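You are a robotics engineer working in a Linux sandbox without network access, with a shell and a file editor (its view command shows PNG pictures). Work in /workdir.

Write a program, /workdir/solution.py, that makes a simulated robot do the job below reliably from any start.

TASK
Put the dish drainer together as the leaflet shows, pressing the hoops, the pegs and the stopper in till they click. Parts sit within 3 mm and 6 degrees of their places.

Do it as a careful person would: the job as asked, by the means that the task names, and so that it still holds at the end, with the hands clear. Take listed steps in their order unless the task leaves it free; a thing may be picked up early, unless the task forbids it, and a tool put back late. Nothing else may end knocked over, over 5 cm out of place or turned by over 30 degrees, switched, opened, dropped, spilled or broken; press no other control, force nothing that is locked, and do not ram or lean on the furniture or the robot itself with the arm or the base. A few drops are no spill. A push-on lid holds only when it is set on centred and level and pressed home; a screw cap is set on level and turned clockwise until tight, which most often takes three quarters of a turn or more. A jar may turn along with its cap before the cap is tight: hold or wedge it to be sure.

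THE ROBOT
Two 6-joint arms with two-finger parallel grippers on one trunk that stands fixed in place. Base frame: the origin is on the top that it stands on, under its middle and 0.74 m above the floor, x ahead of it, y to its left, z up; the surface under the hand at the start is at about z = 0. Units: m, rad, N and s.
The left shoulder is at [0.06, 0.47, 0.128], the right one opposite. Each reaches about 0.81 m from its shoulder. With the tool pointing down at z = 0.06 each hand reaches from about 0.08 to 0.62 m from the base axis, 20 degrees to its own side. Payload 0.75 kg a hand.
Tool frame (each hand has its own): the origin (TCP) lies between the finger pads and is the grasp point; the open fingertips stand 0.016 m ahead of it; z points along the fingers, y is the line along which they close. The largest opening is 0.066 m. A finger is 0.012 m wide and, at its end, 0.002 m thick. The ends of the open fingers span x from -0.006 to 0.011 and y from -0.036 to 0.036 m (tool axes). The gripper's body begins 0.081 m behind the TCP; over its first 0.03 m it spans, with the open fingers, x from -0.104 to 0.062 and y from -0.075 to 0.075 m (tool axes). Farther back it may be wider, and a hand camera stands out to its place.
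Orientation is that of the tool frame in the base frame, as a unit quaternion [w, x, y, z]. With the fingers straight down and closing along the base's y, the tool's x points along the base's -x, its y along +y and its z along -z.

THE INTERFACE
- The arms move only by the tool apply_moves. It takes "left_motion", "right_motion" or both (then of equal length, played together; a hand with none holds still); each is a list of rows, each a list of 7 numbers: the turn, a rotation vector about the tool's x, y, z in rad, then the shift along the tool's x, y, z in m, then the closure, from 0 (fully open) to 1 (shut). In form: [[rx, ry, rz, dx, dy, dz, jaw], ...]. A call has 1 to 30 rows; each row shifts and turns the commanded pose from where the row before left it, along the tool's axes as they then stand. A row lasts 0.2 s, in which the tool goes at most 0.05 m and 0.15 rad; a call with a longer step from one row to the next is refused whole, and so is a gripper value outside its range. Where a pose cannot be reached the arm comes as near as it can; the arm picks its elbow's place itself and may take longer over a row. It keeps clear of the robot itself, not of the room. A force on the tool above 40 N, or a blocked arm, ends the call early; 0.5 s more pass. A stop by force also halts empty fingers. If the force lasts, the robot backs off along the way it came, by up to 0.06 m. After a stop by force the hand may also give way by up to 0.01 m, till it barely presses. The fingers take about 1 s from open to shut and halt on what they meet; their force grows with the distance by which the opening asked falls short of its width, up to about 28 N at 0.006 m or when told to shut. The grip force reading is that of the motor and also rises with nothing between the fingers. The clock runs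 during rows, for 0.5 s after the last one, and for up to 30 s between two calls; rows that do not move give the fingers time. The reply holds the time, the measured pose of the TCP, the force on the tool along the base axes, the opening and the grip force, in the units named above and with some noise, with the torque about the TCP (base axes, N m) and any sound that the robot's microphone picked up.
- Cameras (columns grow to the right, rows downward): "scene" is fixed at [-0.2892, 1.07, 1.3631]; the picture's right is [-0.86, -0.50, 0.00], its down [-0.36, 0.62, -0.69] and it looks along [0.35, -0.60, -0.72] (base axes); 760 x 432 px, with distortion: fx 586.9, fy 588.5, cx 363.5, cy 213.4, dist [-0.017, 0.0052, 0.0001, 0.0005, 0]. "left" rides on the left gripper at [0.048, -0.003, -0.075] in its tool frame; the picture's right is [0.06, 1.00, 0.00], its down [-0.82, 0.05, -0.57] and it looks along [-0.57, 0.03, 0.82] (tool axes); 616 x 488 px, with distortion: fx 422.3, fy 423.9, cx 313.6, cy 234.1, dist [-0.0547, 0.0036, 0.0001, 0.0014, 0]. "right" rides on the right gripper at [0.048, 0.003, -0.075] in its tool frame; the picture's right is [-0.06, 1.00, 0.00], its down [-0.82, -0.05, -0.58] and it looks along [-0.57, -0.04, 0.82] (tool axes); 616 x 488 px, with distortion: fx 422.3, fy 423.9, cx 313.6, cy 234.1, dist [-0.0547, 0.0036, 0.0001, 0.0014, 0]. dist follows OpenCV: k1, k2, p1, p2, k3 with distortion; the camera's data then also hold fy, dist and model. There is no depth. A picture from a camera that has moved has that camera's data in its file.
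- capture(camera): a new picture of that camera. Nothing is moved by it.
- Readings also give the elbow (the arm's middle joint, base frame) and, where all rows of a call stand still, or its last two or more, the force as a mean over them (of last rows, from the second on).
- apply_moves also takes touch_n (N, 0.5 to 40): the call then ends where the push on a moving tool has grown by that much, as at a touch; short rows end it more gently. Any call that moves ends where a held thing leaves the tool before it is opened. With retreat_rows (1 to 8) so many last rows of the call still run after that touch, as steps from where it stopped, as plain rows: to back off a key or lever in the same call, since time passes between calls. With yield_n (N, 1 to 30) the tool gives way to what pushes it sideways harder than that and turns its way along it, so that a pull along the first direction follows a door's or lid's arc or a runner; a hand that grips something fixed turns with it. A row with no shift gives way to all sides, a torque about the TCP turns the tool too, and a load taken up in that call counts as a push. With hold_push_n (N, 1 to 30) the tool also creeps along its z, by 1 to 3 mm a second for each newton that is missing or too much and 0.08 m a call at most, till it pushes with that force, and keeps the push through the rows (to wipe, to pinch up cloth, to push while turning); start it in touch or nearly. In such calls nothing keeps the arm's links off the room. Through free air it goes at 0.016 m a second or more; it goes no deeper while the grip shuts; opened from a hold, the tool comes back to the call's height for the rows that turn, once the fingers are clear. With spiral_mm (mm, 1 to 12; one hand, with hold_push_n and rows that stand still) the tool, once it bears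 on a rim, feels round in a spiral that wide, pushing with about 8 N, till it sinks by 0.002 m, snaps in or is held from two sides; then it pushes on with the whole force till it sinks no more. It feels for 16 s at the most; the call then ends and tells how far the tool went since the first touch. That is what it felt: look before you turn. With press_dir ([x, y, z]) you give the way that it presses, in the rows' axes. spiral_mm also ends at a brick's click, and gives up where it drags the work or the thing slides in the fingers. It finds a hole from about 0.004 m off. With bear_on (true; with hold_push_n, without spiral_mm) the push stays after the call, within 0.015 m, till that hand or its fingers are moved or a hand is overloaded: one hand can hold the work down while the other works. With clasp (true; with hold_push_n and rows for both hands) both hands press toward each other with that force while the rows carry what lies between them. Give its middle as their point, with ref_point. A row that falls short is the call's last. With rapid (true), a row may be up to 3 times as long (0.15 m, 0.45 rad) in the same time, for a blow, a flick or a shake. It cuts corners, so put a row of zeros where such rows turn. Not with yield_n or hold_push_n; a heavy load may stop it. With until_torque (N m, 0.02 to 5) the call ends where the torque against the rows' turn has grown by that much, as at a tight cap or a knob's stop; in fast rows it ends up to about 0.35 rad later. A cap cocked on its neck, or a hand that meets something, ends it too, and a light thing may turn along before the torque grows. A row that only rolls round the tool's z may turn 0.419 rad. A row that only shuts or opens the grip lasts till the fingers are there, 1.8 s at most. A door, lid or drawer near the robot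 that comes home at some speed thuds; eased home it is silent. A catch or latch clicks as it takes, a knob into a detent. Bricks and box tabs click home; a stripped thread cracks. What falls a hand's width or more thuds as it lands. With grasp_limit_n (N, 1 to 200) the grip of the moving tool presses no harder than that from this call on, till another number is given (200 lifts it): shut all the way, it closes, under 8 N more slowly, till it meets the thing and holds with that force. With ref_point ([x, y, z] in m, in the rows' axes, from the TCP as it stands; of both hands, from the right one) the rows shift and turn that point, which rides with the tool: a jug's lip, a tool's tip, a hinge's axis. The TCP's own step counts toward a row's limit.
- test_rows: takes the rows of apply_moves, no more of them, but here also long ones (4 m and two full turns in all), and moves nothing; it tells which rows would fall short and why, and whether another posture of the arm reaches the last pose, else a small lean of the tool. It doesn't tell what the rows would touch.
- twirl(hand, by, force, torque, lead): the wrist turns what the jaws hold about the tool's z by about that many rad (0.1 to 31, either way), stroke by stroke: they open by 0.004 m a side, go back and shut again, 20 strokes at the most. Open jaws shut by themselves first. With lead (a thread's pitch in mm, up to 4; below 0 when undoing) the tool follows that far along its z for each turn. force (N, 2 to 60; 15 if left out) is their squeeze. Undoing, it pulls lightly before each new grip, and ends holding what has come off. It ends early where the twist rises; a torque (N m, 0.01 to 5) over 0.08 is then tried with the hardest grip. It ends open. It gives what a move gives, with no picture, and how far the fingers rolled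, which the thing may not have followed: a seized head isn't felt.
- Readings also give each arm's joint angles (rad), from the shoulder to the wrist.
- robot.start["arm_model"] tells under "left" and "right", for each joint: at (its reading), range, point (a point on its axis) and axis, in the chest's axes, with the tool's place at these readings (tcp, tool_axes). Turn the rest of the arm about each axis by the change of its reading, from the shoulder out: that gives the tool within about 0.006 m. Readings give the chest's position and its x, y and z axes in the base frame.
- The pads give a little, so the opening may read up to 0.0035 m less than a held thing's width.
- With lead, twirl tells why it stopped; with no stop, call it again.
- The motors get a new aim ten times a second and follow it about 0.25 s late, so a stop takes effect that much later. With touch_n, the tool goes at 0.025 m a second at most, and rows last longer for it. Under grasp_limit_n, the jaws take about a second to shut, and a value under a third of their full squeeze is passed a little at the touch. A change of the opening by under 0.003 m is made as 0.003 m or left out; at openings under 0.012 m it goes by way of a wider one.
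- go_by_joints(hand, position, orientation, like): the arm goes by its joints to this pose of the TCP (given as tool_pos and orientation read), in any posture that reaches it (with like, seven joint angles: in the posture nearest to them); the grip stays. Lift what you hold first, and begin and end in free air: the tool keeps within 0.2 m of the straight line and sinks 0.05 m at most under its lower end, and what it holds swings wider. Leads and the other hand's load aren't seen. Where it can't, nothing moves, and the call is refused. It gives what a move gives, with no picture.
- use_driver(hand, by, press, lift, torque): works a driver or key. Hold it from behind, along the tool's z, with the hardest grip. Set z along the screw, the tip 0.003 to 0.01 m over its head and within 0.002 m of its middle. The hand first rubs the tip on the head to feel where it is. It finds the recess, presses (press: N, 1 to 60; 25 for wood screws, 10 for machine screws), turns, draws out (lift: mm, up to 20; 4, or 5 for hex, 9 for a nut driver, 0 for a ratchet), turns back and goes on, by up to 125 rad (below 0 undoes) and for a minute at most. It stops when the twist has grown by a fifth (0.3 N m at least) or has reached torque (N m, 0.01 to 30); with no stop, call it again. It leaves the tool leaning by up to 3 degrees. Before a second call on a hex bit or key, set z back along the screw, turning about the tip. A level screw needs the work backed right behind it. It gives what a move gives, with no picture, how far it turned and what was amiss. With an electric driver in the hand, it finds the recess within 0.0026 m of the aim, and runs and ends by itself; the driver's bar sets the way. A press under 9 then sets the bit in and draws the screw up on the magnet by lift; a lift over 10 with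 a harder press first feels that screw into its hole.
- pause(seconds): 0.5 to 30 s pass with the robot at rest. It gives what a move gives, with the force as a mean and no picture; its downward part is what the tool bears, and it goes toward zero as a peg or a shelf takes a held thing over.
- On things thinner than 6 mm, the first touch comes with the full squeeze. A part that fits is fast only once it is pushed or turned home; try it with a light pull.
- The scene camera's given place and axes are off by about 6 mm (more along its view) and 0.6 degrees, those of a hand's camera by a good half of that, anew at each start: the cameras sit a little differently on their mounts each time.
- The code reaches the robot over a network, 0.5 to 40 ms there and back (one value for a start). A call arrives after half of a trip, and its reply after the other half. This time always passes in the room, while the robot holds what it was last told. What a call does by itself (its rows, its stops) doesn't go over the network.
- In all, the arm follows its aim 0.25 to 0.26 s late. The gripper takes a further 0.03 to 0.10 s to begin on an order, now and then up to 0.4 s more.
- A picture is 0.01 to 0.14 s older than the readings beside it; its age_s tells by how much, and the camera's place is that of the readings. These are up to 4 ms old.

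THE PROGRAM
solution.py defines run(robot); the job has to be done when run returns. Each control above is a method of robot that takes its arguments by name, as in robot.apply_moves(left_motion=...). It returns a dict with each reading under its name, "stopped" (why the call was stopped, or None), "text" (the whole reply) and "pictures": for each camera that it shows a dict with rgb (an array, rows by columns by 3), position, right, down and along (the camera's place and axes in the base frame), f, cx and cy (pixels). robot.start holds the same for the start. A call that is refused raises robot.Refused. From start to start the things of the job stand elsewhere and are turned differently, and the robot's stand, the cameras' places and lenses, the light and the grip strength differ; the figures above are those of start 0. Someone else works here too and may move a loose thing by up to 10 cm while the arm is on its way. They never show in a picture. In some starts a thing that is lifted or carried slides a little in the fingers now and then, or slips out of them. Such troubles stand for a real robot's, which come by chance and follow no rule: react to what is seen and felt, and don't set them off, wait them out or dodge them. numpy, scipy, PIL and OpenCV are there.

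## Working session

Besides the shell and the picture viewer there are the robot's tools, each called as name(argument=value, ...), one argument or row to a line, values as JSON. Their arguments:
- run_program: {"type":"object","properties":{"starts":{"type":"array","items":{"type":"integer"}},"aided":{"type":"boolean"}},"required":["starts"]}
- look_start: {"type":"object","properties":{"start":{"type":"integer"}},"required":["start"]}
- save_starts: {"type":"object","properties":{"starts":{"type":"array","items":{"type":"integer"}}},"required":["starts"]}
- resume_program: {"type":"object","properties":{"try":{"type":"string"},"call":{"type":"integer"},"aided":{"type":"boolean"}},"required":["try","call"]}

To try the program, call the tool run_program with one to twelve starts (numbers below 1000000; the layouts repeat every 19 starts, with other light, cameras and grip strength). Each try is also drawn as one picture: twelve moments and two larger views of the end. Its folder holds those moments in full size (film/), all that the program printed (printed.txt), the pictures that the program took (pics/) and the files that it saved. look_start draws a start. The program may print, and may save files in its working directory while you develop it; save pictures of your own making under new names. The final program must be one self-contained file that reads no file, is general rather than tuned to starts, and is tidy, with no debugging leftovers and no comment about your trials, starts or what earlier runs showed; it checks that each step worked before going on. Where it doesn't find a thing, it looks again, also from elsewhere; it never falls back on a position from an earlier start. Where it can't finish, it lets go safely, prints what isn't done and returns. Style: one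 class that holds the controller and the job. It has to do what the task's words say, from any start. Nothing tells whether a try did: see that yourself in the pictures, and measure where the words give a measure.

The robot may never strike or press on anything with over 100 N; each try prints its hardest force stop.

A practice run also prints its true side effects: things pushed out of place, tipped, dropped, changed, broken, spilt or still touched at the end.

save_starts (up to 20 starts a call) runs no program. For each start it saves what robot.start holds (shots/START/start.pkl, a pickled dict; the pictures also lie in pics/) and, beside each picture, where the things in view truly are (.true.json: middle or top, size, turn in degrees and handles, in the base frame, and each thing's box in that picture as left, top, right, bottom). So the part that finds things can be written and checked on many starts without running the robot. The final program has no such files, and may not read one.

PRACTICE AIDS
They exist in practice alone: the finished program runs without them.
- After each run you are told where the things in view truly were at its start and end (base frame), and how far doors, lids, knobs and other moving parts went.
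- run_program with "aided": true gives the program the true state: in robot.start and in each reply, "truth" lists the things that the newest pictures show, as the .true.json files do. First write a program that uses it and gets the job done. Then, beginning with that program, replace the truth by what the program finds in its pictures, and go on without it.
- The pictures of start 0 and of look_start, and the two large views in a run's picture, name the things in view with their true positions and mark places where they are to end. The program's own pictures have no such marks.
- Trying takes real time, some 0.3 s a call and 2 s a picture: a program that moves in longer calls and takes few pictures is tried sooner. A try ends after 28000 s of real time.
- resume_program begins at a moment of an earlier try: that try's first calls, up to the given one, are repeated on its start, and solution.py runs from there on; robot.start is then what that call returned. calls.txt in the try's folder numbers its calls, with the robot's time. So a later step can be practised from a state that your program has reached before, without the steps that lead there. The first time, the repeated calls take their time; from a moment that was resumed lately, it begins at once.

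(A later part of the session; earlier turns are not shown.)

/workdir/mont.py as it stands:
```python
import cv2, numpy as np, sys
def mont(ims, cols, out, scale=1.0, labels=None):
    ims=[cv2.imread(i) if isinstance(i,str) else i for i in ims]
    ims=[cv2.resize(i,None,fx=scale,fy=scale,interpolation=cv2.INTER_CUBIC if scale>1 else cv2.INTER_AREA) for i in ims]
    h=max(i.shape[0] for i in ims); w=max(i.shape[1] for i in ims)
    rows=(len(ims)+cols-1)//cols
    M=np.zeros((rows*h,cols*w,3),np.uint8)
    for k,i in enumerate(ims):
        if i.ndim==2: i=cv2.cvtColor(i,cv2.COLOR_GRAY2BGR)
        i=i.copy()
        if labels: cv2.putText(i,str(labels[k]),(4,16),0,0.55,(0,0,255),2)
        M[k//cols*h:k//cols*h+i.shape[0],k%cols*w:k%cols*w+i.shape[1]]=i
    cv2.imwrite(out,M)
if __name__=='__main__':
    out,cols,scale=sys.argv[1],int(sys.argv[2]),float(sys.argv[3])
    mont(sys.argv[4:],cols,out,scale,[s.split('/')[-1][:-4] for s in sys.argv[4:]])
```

```bash
cd /workdir; sed -n '1,30p;53,122p' runs/003_start6/printed.txt | cut -c1-130 | sed 's/open.*//'; python3 -c "
from mont import *
import pickle
L=pickle.load(open('runs/003_start6/log.pkl','rb'))
P=L['pics']
B=lambda p: p['rgb'][:,:,::-1].copy()
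mont([B(p) for p in P if p['tag']=='grip'],4,'v/a.png',0.8)
mont([B(p) for p in P if p['tag']=='base'][::4],4,'v/b.png',0.8)
mont([B(p) for p in P if p['tag']=='jaw'],4,'v/c.png',0.6)
"
```

```text
left t 1.8 cmd [0.25 0.33 0.27] err [ 2.3 -2.5 -1. ] [-0.11  0.    0.23] F [3.8, -4.2, 3.2] [-0.01, -0.15, 0.05] 
right t 3.9 cmd [ 0.25 -0.33  0.27] err [ 2.2  2.6 -0.8] [ 0.23 -0.11 -0.11] F [4.8, 4.2, 3.7] [0.11, -0.22, -0.02] 
left t 6.8 cmd [0.2128 0.0657 0.1513] err [0.5 3.3 0.3] [ 0.44 -0.36  0.29] F [-1.9, 7.9, -2.2] [0.15, 0.04, 0.01] 
left t 10.7 cmd [0.2696 0.1151 0.1436] err [-1.7  0.6  2. ] [-0.08 -0.16 -0.38] F [-5.2, 7.6, -2.6] [-0.15, -0.07, 0.0] 
left t 12.4 cmd [0.1764 0.1352 0.1304] err [ 3.1 -0.7 -2.8] [ 0.95  0.02 -0.39] F [3.9, -6.6, 0.9] [0.21, 0.03, -0.07] 
left t 14.9 cmd [0.2229 0.0367 0.1508] err [-1.3  2.   2.1] [ 0.16 -0.55 -0.49] F [-5.3, 8.0, -2.5] [-0.1, -0.07, 0.03] 
left t 18.7 cmd [0.1753 0.0362 0.2765] err [0.4 1.1 1. ] [ 0.07 -0.35  0.57] F [-4.0, 10.4, -6.8] [-0.15, 0.01, 0.06] 
left t 20.8 cmd [0.1901 0.0678 0.1096] err [ 2.3 -0.2 -7.7] [1.42 0.24 0.5 ] F [3.4, -10.2, 0.2] [0.14, 0.09, 0.04] 
left t 24.1 cmd [ 0.1949 -0.0272  0.0972] err [1.8 1.3 0.8] [ 0.25 -0.43 -0.21] F [-2.9, 11.9, -2.1] [-0.15, -0.1, -0.02] 
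left t 26.4 cmd [ 0.3077 -0.0021  0.1731] err [-0.9  0.4  1.1] [ 0.24 -0.15 -0.15] F [-9.2, 10.6, -3.2] [-0.07, -0.12, 0.1] 
left t 28.8 cmd [0.3468 0.165  0.2227] err [ 2.7 -3.7 -6.9] [ 0.42  0.75 -0.43] F [7.7, -6.6, 2.1] [-0.18, -0.11, 0.04] 
left t 31.5 cmd [ 0.1892 -0.013   0.1451] err [1.4 2.4 1.3] [-0.11 -0.43 -0.26] F [-4.1, 10.4, -3.0] [-0.16, -0.01, 0.01] 
left t 34.8 cmd [0.1814 0.1328 0.2739] err [ 0.9 -4.2 -4.7] [ 0.78 -0.01 -0.11] F [3.3, -8.3, 1.9] [-0.15, -0.07, 0.08] 
left t 37.3 cmd [0.1849 0.0548 0.1112] err [1.  2.1 2.6] [-0.04 -0.41 -0.1 ] F [-1.3, 11.6, -1.8] [-0.21, 0.03, -0.05] 
left t 39.3 cmd [0.222  0.0047 0.1253] err [0.3 0.1 1.1] [ 0.12 -0.39 -0.51] F [0.5, -1.4, 3.0] [0.19, -0.01, -0.02] 
left t 41.8 cmd [0.309  0.0123 0.111 ] err [ -0.7  -0.7 -12.8] [ 1.71  0.53 -0.15] F [6.9, -12.3, 0.3] [0.18, 0.03, -0.05] 
left t 44.5 cmd [ 0.1851 -0.0387  0.1816] err [1.3 1.6 1.5] [ 0.18 -0.34 -0.03] F [-3.2, 16.3, -6.8] [-0.19, -0.01, -0.02] 
left t 47.6 cmd [0.2192 0.1243 0.1317] err [ 0.5 -2.6 -6.8] [ 0.92  0.19 -0.08] F [3.4, -9.3, -0.4] [-0.13, -0.14, 0.04] 
left t 49.8 cmd [0.2047 0.1743 0.1037] err [ 1.4 -1.1 -1.3] [0.62 0.18 0.24] F [3.2, -6.8, 0.9] [0.14, 0.11, 0.0] 
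left t 51.9 cmd [0.2329 0.0556 0.1687] err [0.5 1.8 3.1] [-0.19 -0.31  0.24] F [-4.3, 12.2, -3.8] [-0.19, 0.0, 0.02] 
left t 54.6 cmd [0.3132 0.0232 0.1538] err [-0.2 -1.3  1.3] [-0.04 -0.26 -0.79] F [4.7, -4.3, 2.9] [0.12, 0.03, -0.13] 
left t 56.5 cmd [ 0.209  -0.0011  0.172 ] err [ 0.7  1.  -4.4] [ 0.6  -0.1  -0.18] F [-2.2, 7.8, -3.5] [-0.15, -0.01, 0.04] 
left t 58.1 cmd [ 0.2357 -0.0016  0.17  ] err [  1.2  -0.6 -11.8] [ 1.36  0.3  -0.16] F [5.0, -11.4, 1.8] [0.12, 0.13, 0.0] 
left t 62.0 cmd [0.1868 0.1168 0.2449] err [ 1.2 -2.6 -7.6] [1.01 0.17 0.12] F [1.2, -3.2, -2.0] [-0.19, -0.04, 0.06] 
left t 62.7 cmd [0.1868 0.1168 0.25  ] err [ 0.8 -0.7 -9.7] [1.4 0.3 0.1] F [0.1, 0.6, -5.0] [-0.16, -0.02, 0.03] 
left t 63.9 cmd [0.1868 0.1168 0.25  ] err [ 1.3 -2.2 -5.2] [1.13 0.32 0.16] F [3.2, -8.5, 4.7] [0.18, 0.13, 0.02] 
left t 67.2 cmd [0.25 0.33 0.27] err [ 2.6 -1.6 -0.7] [-0.34 -0.23 -0.92] F [5.4, -4.1, 3.3] [-0.06, -0.15, 0.0] 
right t 70.5 cmd [ 0.1902 -0.0022  0.1614] err [ 1.5 -1.8  3.9] [ 0.19 -0.35 -0.15] F [-2.4, -13.5, -4.5] [0.29, 0.0, 0.02] 
right t 72.5 cmd [ 0.2983 -0.0782  0.0982] err [-0.4 -0.3 -8. ] [-0.85  0.55  0.18] F [6.3, 8.2, -1.3] [-0.19, 0.08, 0.08] 
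right t 75.2 cmd [ 0.19   -0.0742  0.1468] err [  1.1  -1.8 -10.6] [-1.54  0.18 -0.12] F [-0.9, -1.8, -5.4] [0.23, -0.05, -0.04] o
right t 134.3 cmd [ 0.3  -0.05  0.25] err [-0.5 -4.1  4.1] [ 0.34 -0.46  0.  ] F [-6.0, -12.5, -8.0] [0.16, -0.03, 0.03] 
right t 135.6 cmd [ 0.3  -0.05  0.15] err [ 1.1  0.4 -8.5] [-1.26  0.46 -0.11] F [6.3, 9.8, 2.1] [-0.12, 0.1, -0.02] 
right t 136.3 cmd [ 0.3015 -0.05    0.15  ] err [ -0.5   0.3 -10.2] [-1.26  0.46 -0.11] F [2.6, 6.0, 0.0] [-0.07, 0.11, 0.0] 
right t 137.0 cmd [ 0.303 -0.05   0.15 ] err [ -2.    0.2 -10.2] [-1.26  0.46 -0.11] F [4.9, 5.6, -0.4] [-0.09, 0.12, -0.02] 
right t 137.8 cmd [ 0.3045 -0.05    0.15  ] err [ -1.7  -0.8 -10.2] [-1.26  0.46 -0.11] F [0.2, -0.3, -2.9] [0.01, 0.06, 0.0] 
right t 138.5 cmd [ 0.306 -0.05   0.15 ] err [-2.2 -0.8 -9.6] [-1.15  0.34 -0.11] F [-2.3, -4.4, -4.3] [0.14, 0.0, -0.01] 
right t 139.2 cmd [ 0.3075 -0.05    0.15  ] err [-2.6 -1.  -8.2] [-0.92  0.34 -0.11] F [-3.5, -4.3, -3.8] [0.16, -0.06, -0.02] ope
right t 139.9 cmd [ 0.309 -0.05   0.15 ] err [-2.4 -0.9 -7.4] [-0.8   0.23 -0.11] F [-3.2, -4.3, -3.7] [0.22, -0.09, -0.03] 
right t 140.6 cmd [ 0.3105 -0.05    0.15  ] err [-1.9 -1.4 -5.8] [-0.57  0.11 -0.11] F [-3.7, -6.1, -4.2] [0.21, -0.09, -0.03] ope
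right t 141.3 cmd [ 0.312 -0.05   0.15 ] err [-2.1 -1.1 -3.4] [-0.46  0.   -0.11] F [-4.4, -6.8, -4.3] [0.23, -0.09, 0.0] 
right t 142.0 cmd [ 0.3105 -0.05    0.15  ] err [-0.6 -1.1 -3.4] [-0.46  0.   -0.11] F [2.7, 2.6, 0.2] [-0.01, 0.06, 0.02] 
right t 142.7 cmd [ 0.309 -0.05   0.15 ] err [ 0.9 -1.1 -3.4] [-0.46  0.   -0.11] F [1.8, 2.4, 0.4] [-0.05, 0.06, -0.01] 
right t 143.4 cmd [ 0.3075 -0.05    0.15  ] err [ 1.9 -1.1 -3.6] [-0.46  0.11 -0.11] F [4.3, 7.6, 2.4] [-0.06, 0.14, 0.02] 
right t 144.2 cmd [ 0.306 -0.05   0.15 ] err [ 1.  -1.3 -5.7] [-0.8   0.23 -0.11] F [6.0, 8.6, 3.2] [-0.16, 0.13, 0.03] 
right t 144.9 cmd [ 0.3045 -0.05    0.15  ] err [ 1.9 -1.2 -6.8] [-0.92  0.34 -0.11] F [5.9, 9.6, 2.6] [-0.2, 0.15, 0.03] 
right t 145.6 cmd [ 0.303 -0.05   0.15 ] err [ 1.4 -0.7 -7.5] [-1.03  0.46 -0.11] F [6.0, 9.7, 2.6] [-0.18, 0.16, 0.04] 
right t 146.3 cmd [ 0.3015 -0.05    0.15  ] err [  1.9  -1.2 -10.1] [-1.15  0.46 -0.11] F [6.8, 12.4, 2.5] [-0.21, 0.13, 0.02] ope
right t 147.0 cmd [ 0.3  -0.05  0.15] err [  2.   -0.6 -10.8] [-1.26  0.46 -0.11] F [6.7, 12.0, 2.0] [-0.18, 0.17, 0.01] 
right t 147.7 cmd [ 0.2985 -0.05    0.15  ] err [  1.8  -1.1 -11.6] [-1.38  0.57 -0.11] F [7.3, 12.3, 1.7] [-0.19, 0.17, 0.04] ope
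right t 148.4 cmd [ 0.297 -0.05   0.15 ] err [  1.6  -0.4 -11.2] [-1.26  0.46 -0.11] F [8.1, 11.0, 2.7] [-0.13, 0.15, -0.01] 
right t 149.1 cmd [ 0.2955 -0.05    0.15  ] err [  2.3   0.1 -11.8] [-1.38  0.46 -0.11] F [6.2, 12.2, 2.8] [-0.16, 0.16, 0.0] 
right t 149.9 cmd [ 0.294 -0.05   0.15 ] err [  1.8   0.  -11.1] [-1.38  0.46 -0.11] F [7.4, 12.1, 1.4] [-0.19, 0.19, 0.03] 
right t 150.6 cmd [ 0.297 -0.05   0.15 ] err [ -1.2  -0.1 -11.2] [-1.38  0.46 -0.11] F [3.5, 6.0, -1.4] [0.01, 0.03, -0.02] 
right t 151.3 cmd [ 0.3  -0.05  0.15] err [ -2.3  -1.2 -11. ] [-1.26  0.46 -0.11] F [-1.7, -3.1, -4.3] [0.07, 0.06, -0.02] 
right t 152.0 cmd [ 0.3    -0.0485  0.15  ] err [-1.5 -1.1 -9. ] [-1.03  0.34 -0.11] F [-2.0, -3.7, -4.4] [0.26, -0.04, -0.01] ope
right t 152.7 cmd [ 0.3   -0.047  0.15 ] err [-1.3 -2.  -6.9] [-0.8   0.23 -0.11] F [-3.4, -5.4, -4.3] [0.2, -0.07, -0.03] 
right t 153.4 cmd [ 0.3    -0.0455  0.15  ] err [-0.9 -2.7 -5.5] [-0.57  0.11 -0.11] F [-2.9, -5.5, -4.4] [0.26, -0.08, -0.02] ope
right t 154.1 cmd [ 0.3   -0.044  0.15 ] err [ 0.3 -2.7 -1.1] [-0.34 -0.11 -0.11] F [-4.2, -8.1, -4.9] [0.24, -0.06, -0.01] 
right t 154.8 cmd [ 0.3    -0.0425  0.15  ] err [-0.3 -3.2  0.3] [-0.11 -0.23 -0.11] F [-5.2, -9.4, -3.3] [0.25, -0.06, -0.03] ope
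right t 155.6 cmd [ 0.3   -0.041  0.15 ] err [-0.1 -2.9  3.5] [ 0.34 -0.34 -0.11] F [-6.2, -10.8, -4.1] [0.21, -0.1, 0.01] 
right t 156.3 cmd [ 0.3    -0.0395  0.15  ] err [ 0.  -2.8  3.8] [ 0.34 -0.34 -0.11] F [-5.2, -11.6, -4.5] [0.25, -0.06, 0.01] ope
right t 157.0 cmd [ 0.3   -0.038  0.15 ] err [-0.4 -3.5  3.2] [ 0.23 -0.34 -0.11] F [-5.7, -10.9, -4.6] [0.18, -0.06, 0.0] 
right t 157.7 cmd [ 0.3    -0.0395  0.15  ] err [-0.1 -1.7  4. ] [ 0.34 -0.34 -0.11] F [-0.2, -1.2, 1.1] [-0.02, 0.1, 0.02] 
right t 158.4 cmd [ 0.3   -0.041  0.15 ] err [-0.2 -0.3  3.8] [ 0.23 -0.34 -0.11] F [3.2, 3.8, 3.1] [-0.16, 0.15, 0.0] 
right t 159.1 cmd [ 0.3    -0.0425  0.15  ] err [-1.1 -0.2  0.2] [-0.23 -0.11 -0.11] F [3.5, 5.0, 3.2] [-0.14, 0.2, -0.03] 
right t 159.8 cmd [ 0.3   -0.044  0.15 ] err [-1.5  0.  -3. ] [-0.46  0.   -0.11] F [4.6, 7.7, 3.5] [-0.21, 0.18, 0.0] 
right t 160.5 cmd [ 0.3    -0.0455  0.15  ] err [-1.6  0.8 -3.9] [-0.57  0.11 -0.11] F [5.5, 8.4, 2.2] [-0.15, 0.12, 0.0] 
right t 161.2 cmd [ 0.3   -0.047  0.15 ] err [-1.2  0.2 -7.5] [-1.03  0.23 -0.11] F [4.4, 10.7, 1.9] [-0.18, 0.15, -0.02] 
right t 162.0 cmd [ 0.3    -0.0485  0.15  ] err [ -1.7   0.5 -10. ] [-1.15  0.46 -0.11] F [5.6, 12.7, 1.9] [-0.15, 0.15, 0.0] 
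right t 162.7 cmd [ 0.3  -0.05  0.15] err [ -1.8   1.1 -11.8] [-1.38  0.46 -0.11] F [7.0, 13.2, 2.1] [-0.23, 0.13, -0.03] 
right t 163.4 cmd [ 0.3    -0.0515  0.15  ] err [ -1.3   1.1 -11.7] [-1.38  0.46 -0.11] F [5.8, 12.4, 1.6] [-0.18, 0.14, -0.04] op
right t 164.1 cmd [ 0.3   -0.053  0.15 ] err [ -1.    1.  -11.1] [-1.38  0.46 -0.11] F [6.0, 12.1, 2.3] [-0.17, 0.18, -0.04] 
right t 164.8 cmd [ 0.3    -0.0545  0.15  ] err [ -1.4   1.4 -11.5] [-1.38  0.46 -0.11] F [7.8, 12.7, 1.4] [-0.22, 0.14, -0.01] op
right t 165.5 cmd [ 0.3   -0.056  0.15 ] err [ -1.2   1.3 -11.1] [-1.26  0.46 -0.11] F [7.3, 11.9, 1.9] [-0.16, 0.14, -0.03] 
right t 166.2 cmd [ 0.3   -0.053  0.15 ] err [ -1.4  -2.1 -11.2] [-1.26  0.46 -0.11] F [-1.0, -2.7, -4.4] [0.1, -0.04, -0.02] 
right t 166.9 cmd [ 0.3  -0.05  0.15] err [-0.1 -2.9 -6.8] [-0.8   0.23 -0.11] F [-2.3, -5.4, -5.0] [0.21, -0.09, 0.03] 
right t 167.8 cmd [ 0.3    -0.05    0.1515] err [ 0.1 -2.8 -6.9] [-0.8   0.23 -0.11] F [-3.1, -5.2, -5.0] [0.21, -0.09, 0.04] 
right t 168.5 cmd [ 0.3   -0.05   0.153] err [ 0.3 -2.3 -6.1] [-0.69  0.23 -0.11] F [-3.4, -6.0, -4.2] [0.22, -0.09, 0.03] 
right t 169.2 cmd [ 0.3    -0.05    0.1545] err [ 0.1 -2.3 -6.8] [-0.8   0.23 -0.11] F [-3.4, -5.4, -4.6] [0.23, -0.1, -0.01] 
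right t 169.9 cmd [ 0.3   -0.05   0.156] err [ 0.3 -2.5 -6.1] [-0.69  0.23 -0.11] F [-2.2, -5.8, -3.9] [0.2, -0.08, -0.01] 
right t 170.6 cmd [ 0.3    -0.05    0.1575] err [ 0.2 -2.5 -6.8] [-0.8   0.23 -0.11] F [-2.5, -5.5, -4.0] [0.24, -0.05, 0.0] 
right t 171.3 cmd [ 0.3   -0.05   0.159] err [ 0.2 -2.5 -7.5] [-0.8   0.23 -0.11] F [-3.1, -4.3, -4.3] [0.25, -0.07, 0.02] 
right t 172.0 cmd [ 0.3    -0.05    0.1605] err [ 0.3 -2.6 -7.5] [-0.8   0.23 -0.11] F [-1.9, -5.0, -5.1] [0.21, -0.07, 0.05] 
right t 172.7 cmd [ 0.3   -0.05   0.162] err [ 0.4 -2.4 -7.2] [-0.8   0.23 -0.11] F [-2.7, -5.2, -4.7] [0.23, -0.08, 0.02] 
right t 173.5 cmd [ 0.3    -0.05    0.1605] err [ 0.4 -2.4 -5.7] [-0.8   0.23 -0.11] F [-0.2, -2.6, -2.8] [0.02, 0.02, 0.03] 
right t 174.2 cmd [ 0.3   -0.05   0.159] err [ 0.4 -2.4 -4.2] [-0.8   0.23 -0.11] F [0.4, -0.1, -0.8] [-0.14, 0.11, 0.05] 
right t 174.9 cmd [ 0.3    -0.05    0.1575] err [ 0.9 -1.4 -2.8] [-0.57  0.11 -0.11] F [3.2, 3.6, 2.0] [-0.19, 0.15, 0.03] 
right t 175.6 cmd [ 0.3   -0.05   0.156] err [ 1.1 -1.  -2.2] [-0.34  0.   -0.11] F [4.6, 7.0, 3.5] [-0.2, 0.15, -0.01] 
right t 176.3 cmd [ 0.3    -0.05    0.1545] err [ 1.  -1.5 -2.3] [-0.46  0.11 -0.11] F [4.2, 6.8, 2.7] [-0.19, 0.16, 0.0] 
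right t 177.0 cmd [ 0.3   -0.05   0.153] err [ 1.2 -1.1 -1.3] [-0.34  0.   -0.11] F [4.7, 6.3, 4.2] [-0.18, 0.14, 0.03] 
right t 177.7 cmd [ 0.3    -0.05    0.1515] err [ 1.1 -1.4 -1.9] [-0.46  0.   -0.11] F [4.0, 4.5, 1.9] [-0.16, 0.12, -0.02] 
right t 178.4 cmd [ 0.3  -0.05  0.15] err [ 1.2 -0.7 -1.3] [-0.34 -0.11 -0.11] F [4.0, 7.2, 3.7] [-0.2, 0.14, 0.02] 
right t 179.2 cmd [ 0.3    -0.05    0.1485] err [ 0.8 -1.1 -1.6] [-0.34  0.   -0.11] F [4.3, 7.0, 3.6] [-0.18, 0.13, 0.05] 
right t 179.9 cmd [ 0.3   -0.05   0.147] err [ 1.  -1.2 -1.8] [-0.46  0.   -0.11] F [4.2, 6.1, 2.8] [-0.14, 0.13, -0.02] 
right t 180.6 cmd [ 0.3    -0.05    0.1455] err [ 1.1 -1.1 -0.4] [-0.34  0.   -0.11] F [3.5, 4.4, 2.1] [-0.23, 0.17, 0.01] 
right t 181.3 cmd [ 0.3   -0.05   0.144] err [ 1.2 -0.7  0.1] [-0.23 -0.11 -0.11] F [3.6, 5.9, 2.8] [-0.21, 0.11, 0.01] 
right t 182.0 cmd [ 0.3   -0.05   0.147] err [ 1.2 -0.8 -3. ] [-0.23 -0.11 -0.11] F [1.7, 1.8, -0.6] [0.22, -0.1, 0.03] 
right t 182.7 cmd [ 0.3  -0.05  0.15] err [ 0.4 -2.3 -5.9] [-0.57  0.11 -0.11] F [-1.7, -3.1, -3.3] [0.21, -0.09, 0.03] 
right t 184.0 cmd [ 0.3  -0.05  0.15] err [ 0.4 -2.4 -5.9] [-0.57  0.11 -0.11] F [-2.0, -3.4, -2.9] [0.21, -0.09, 0.03] 
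right t 185.5 cmd [ 0.3  -0.05  0.15] err [ 0.4 -2.4 -5.9] [-0.57  0.11 -0.11] F [-1.5, -3.3, -3.9] [0.09, -0.11, 0.01] 
```

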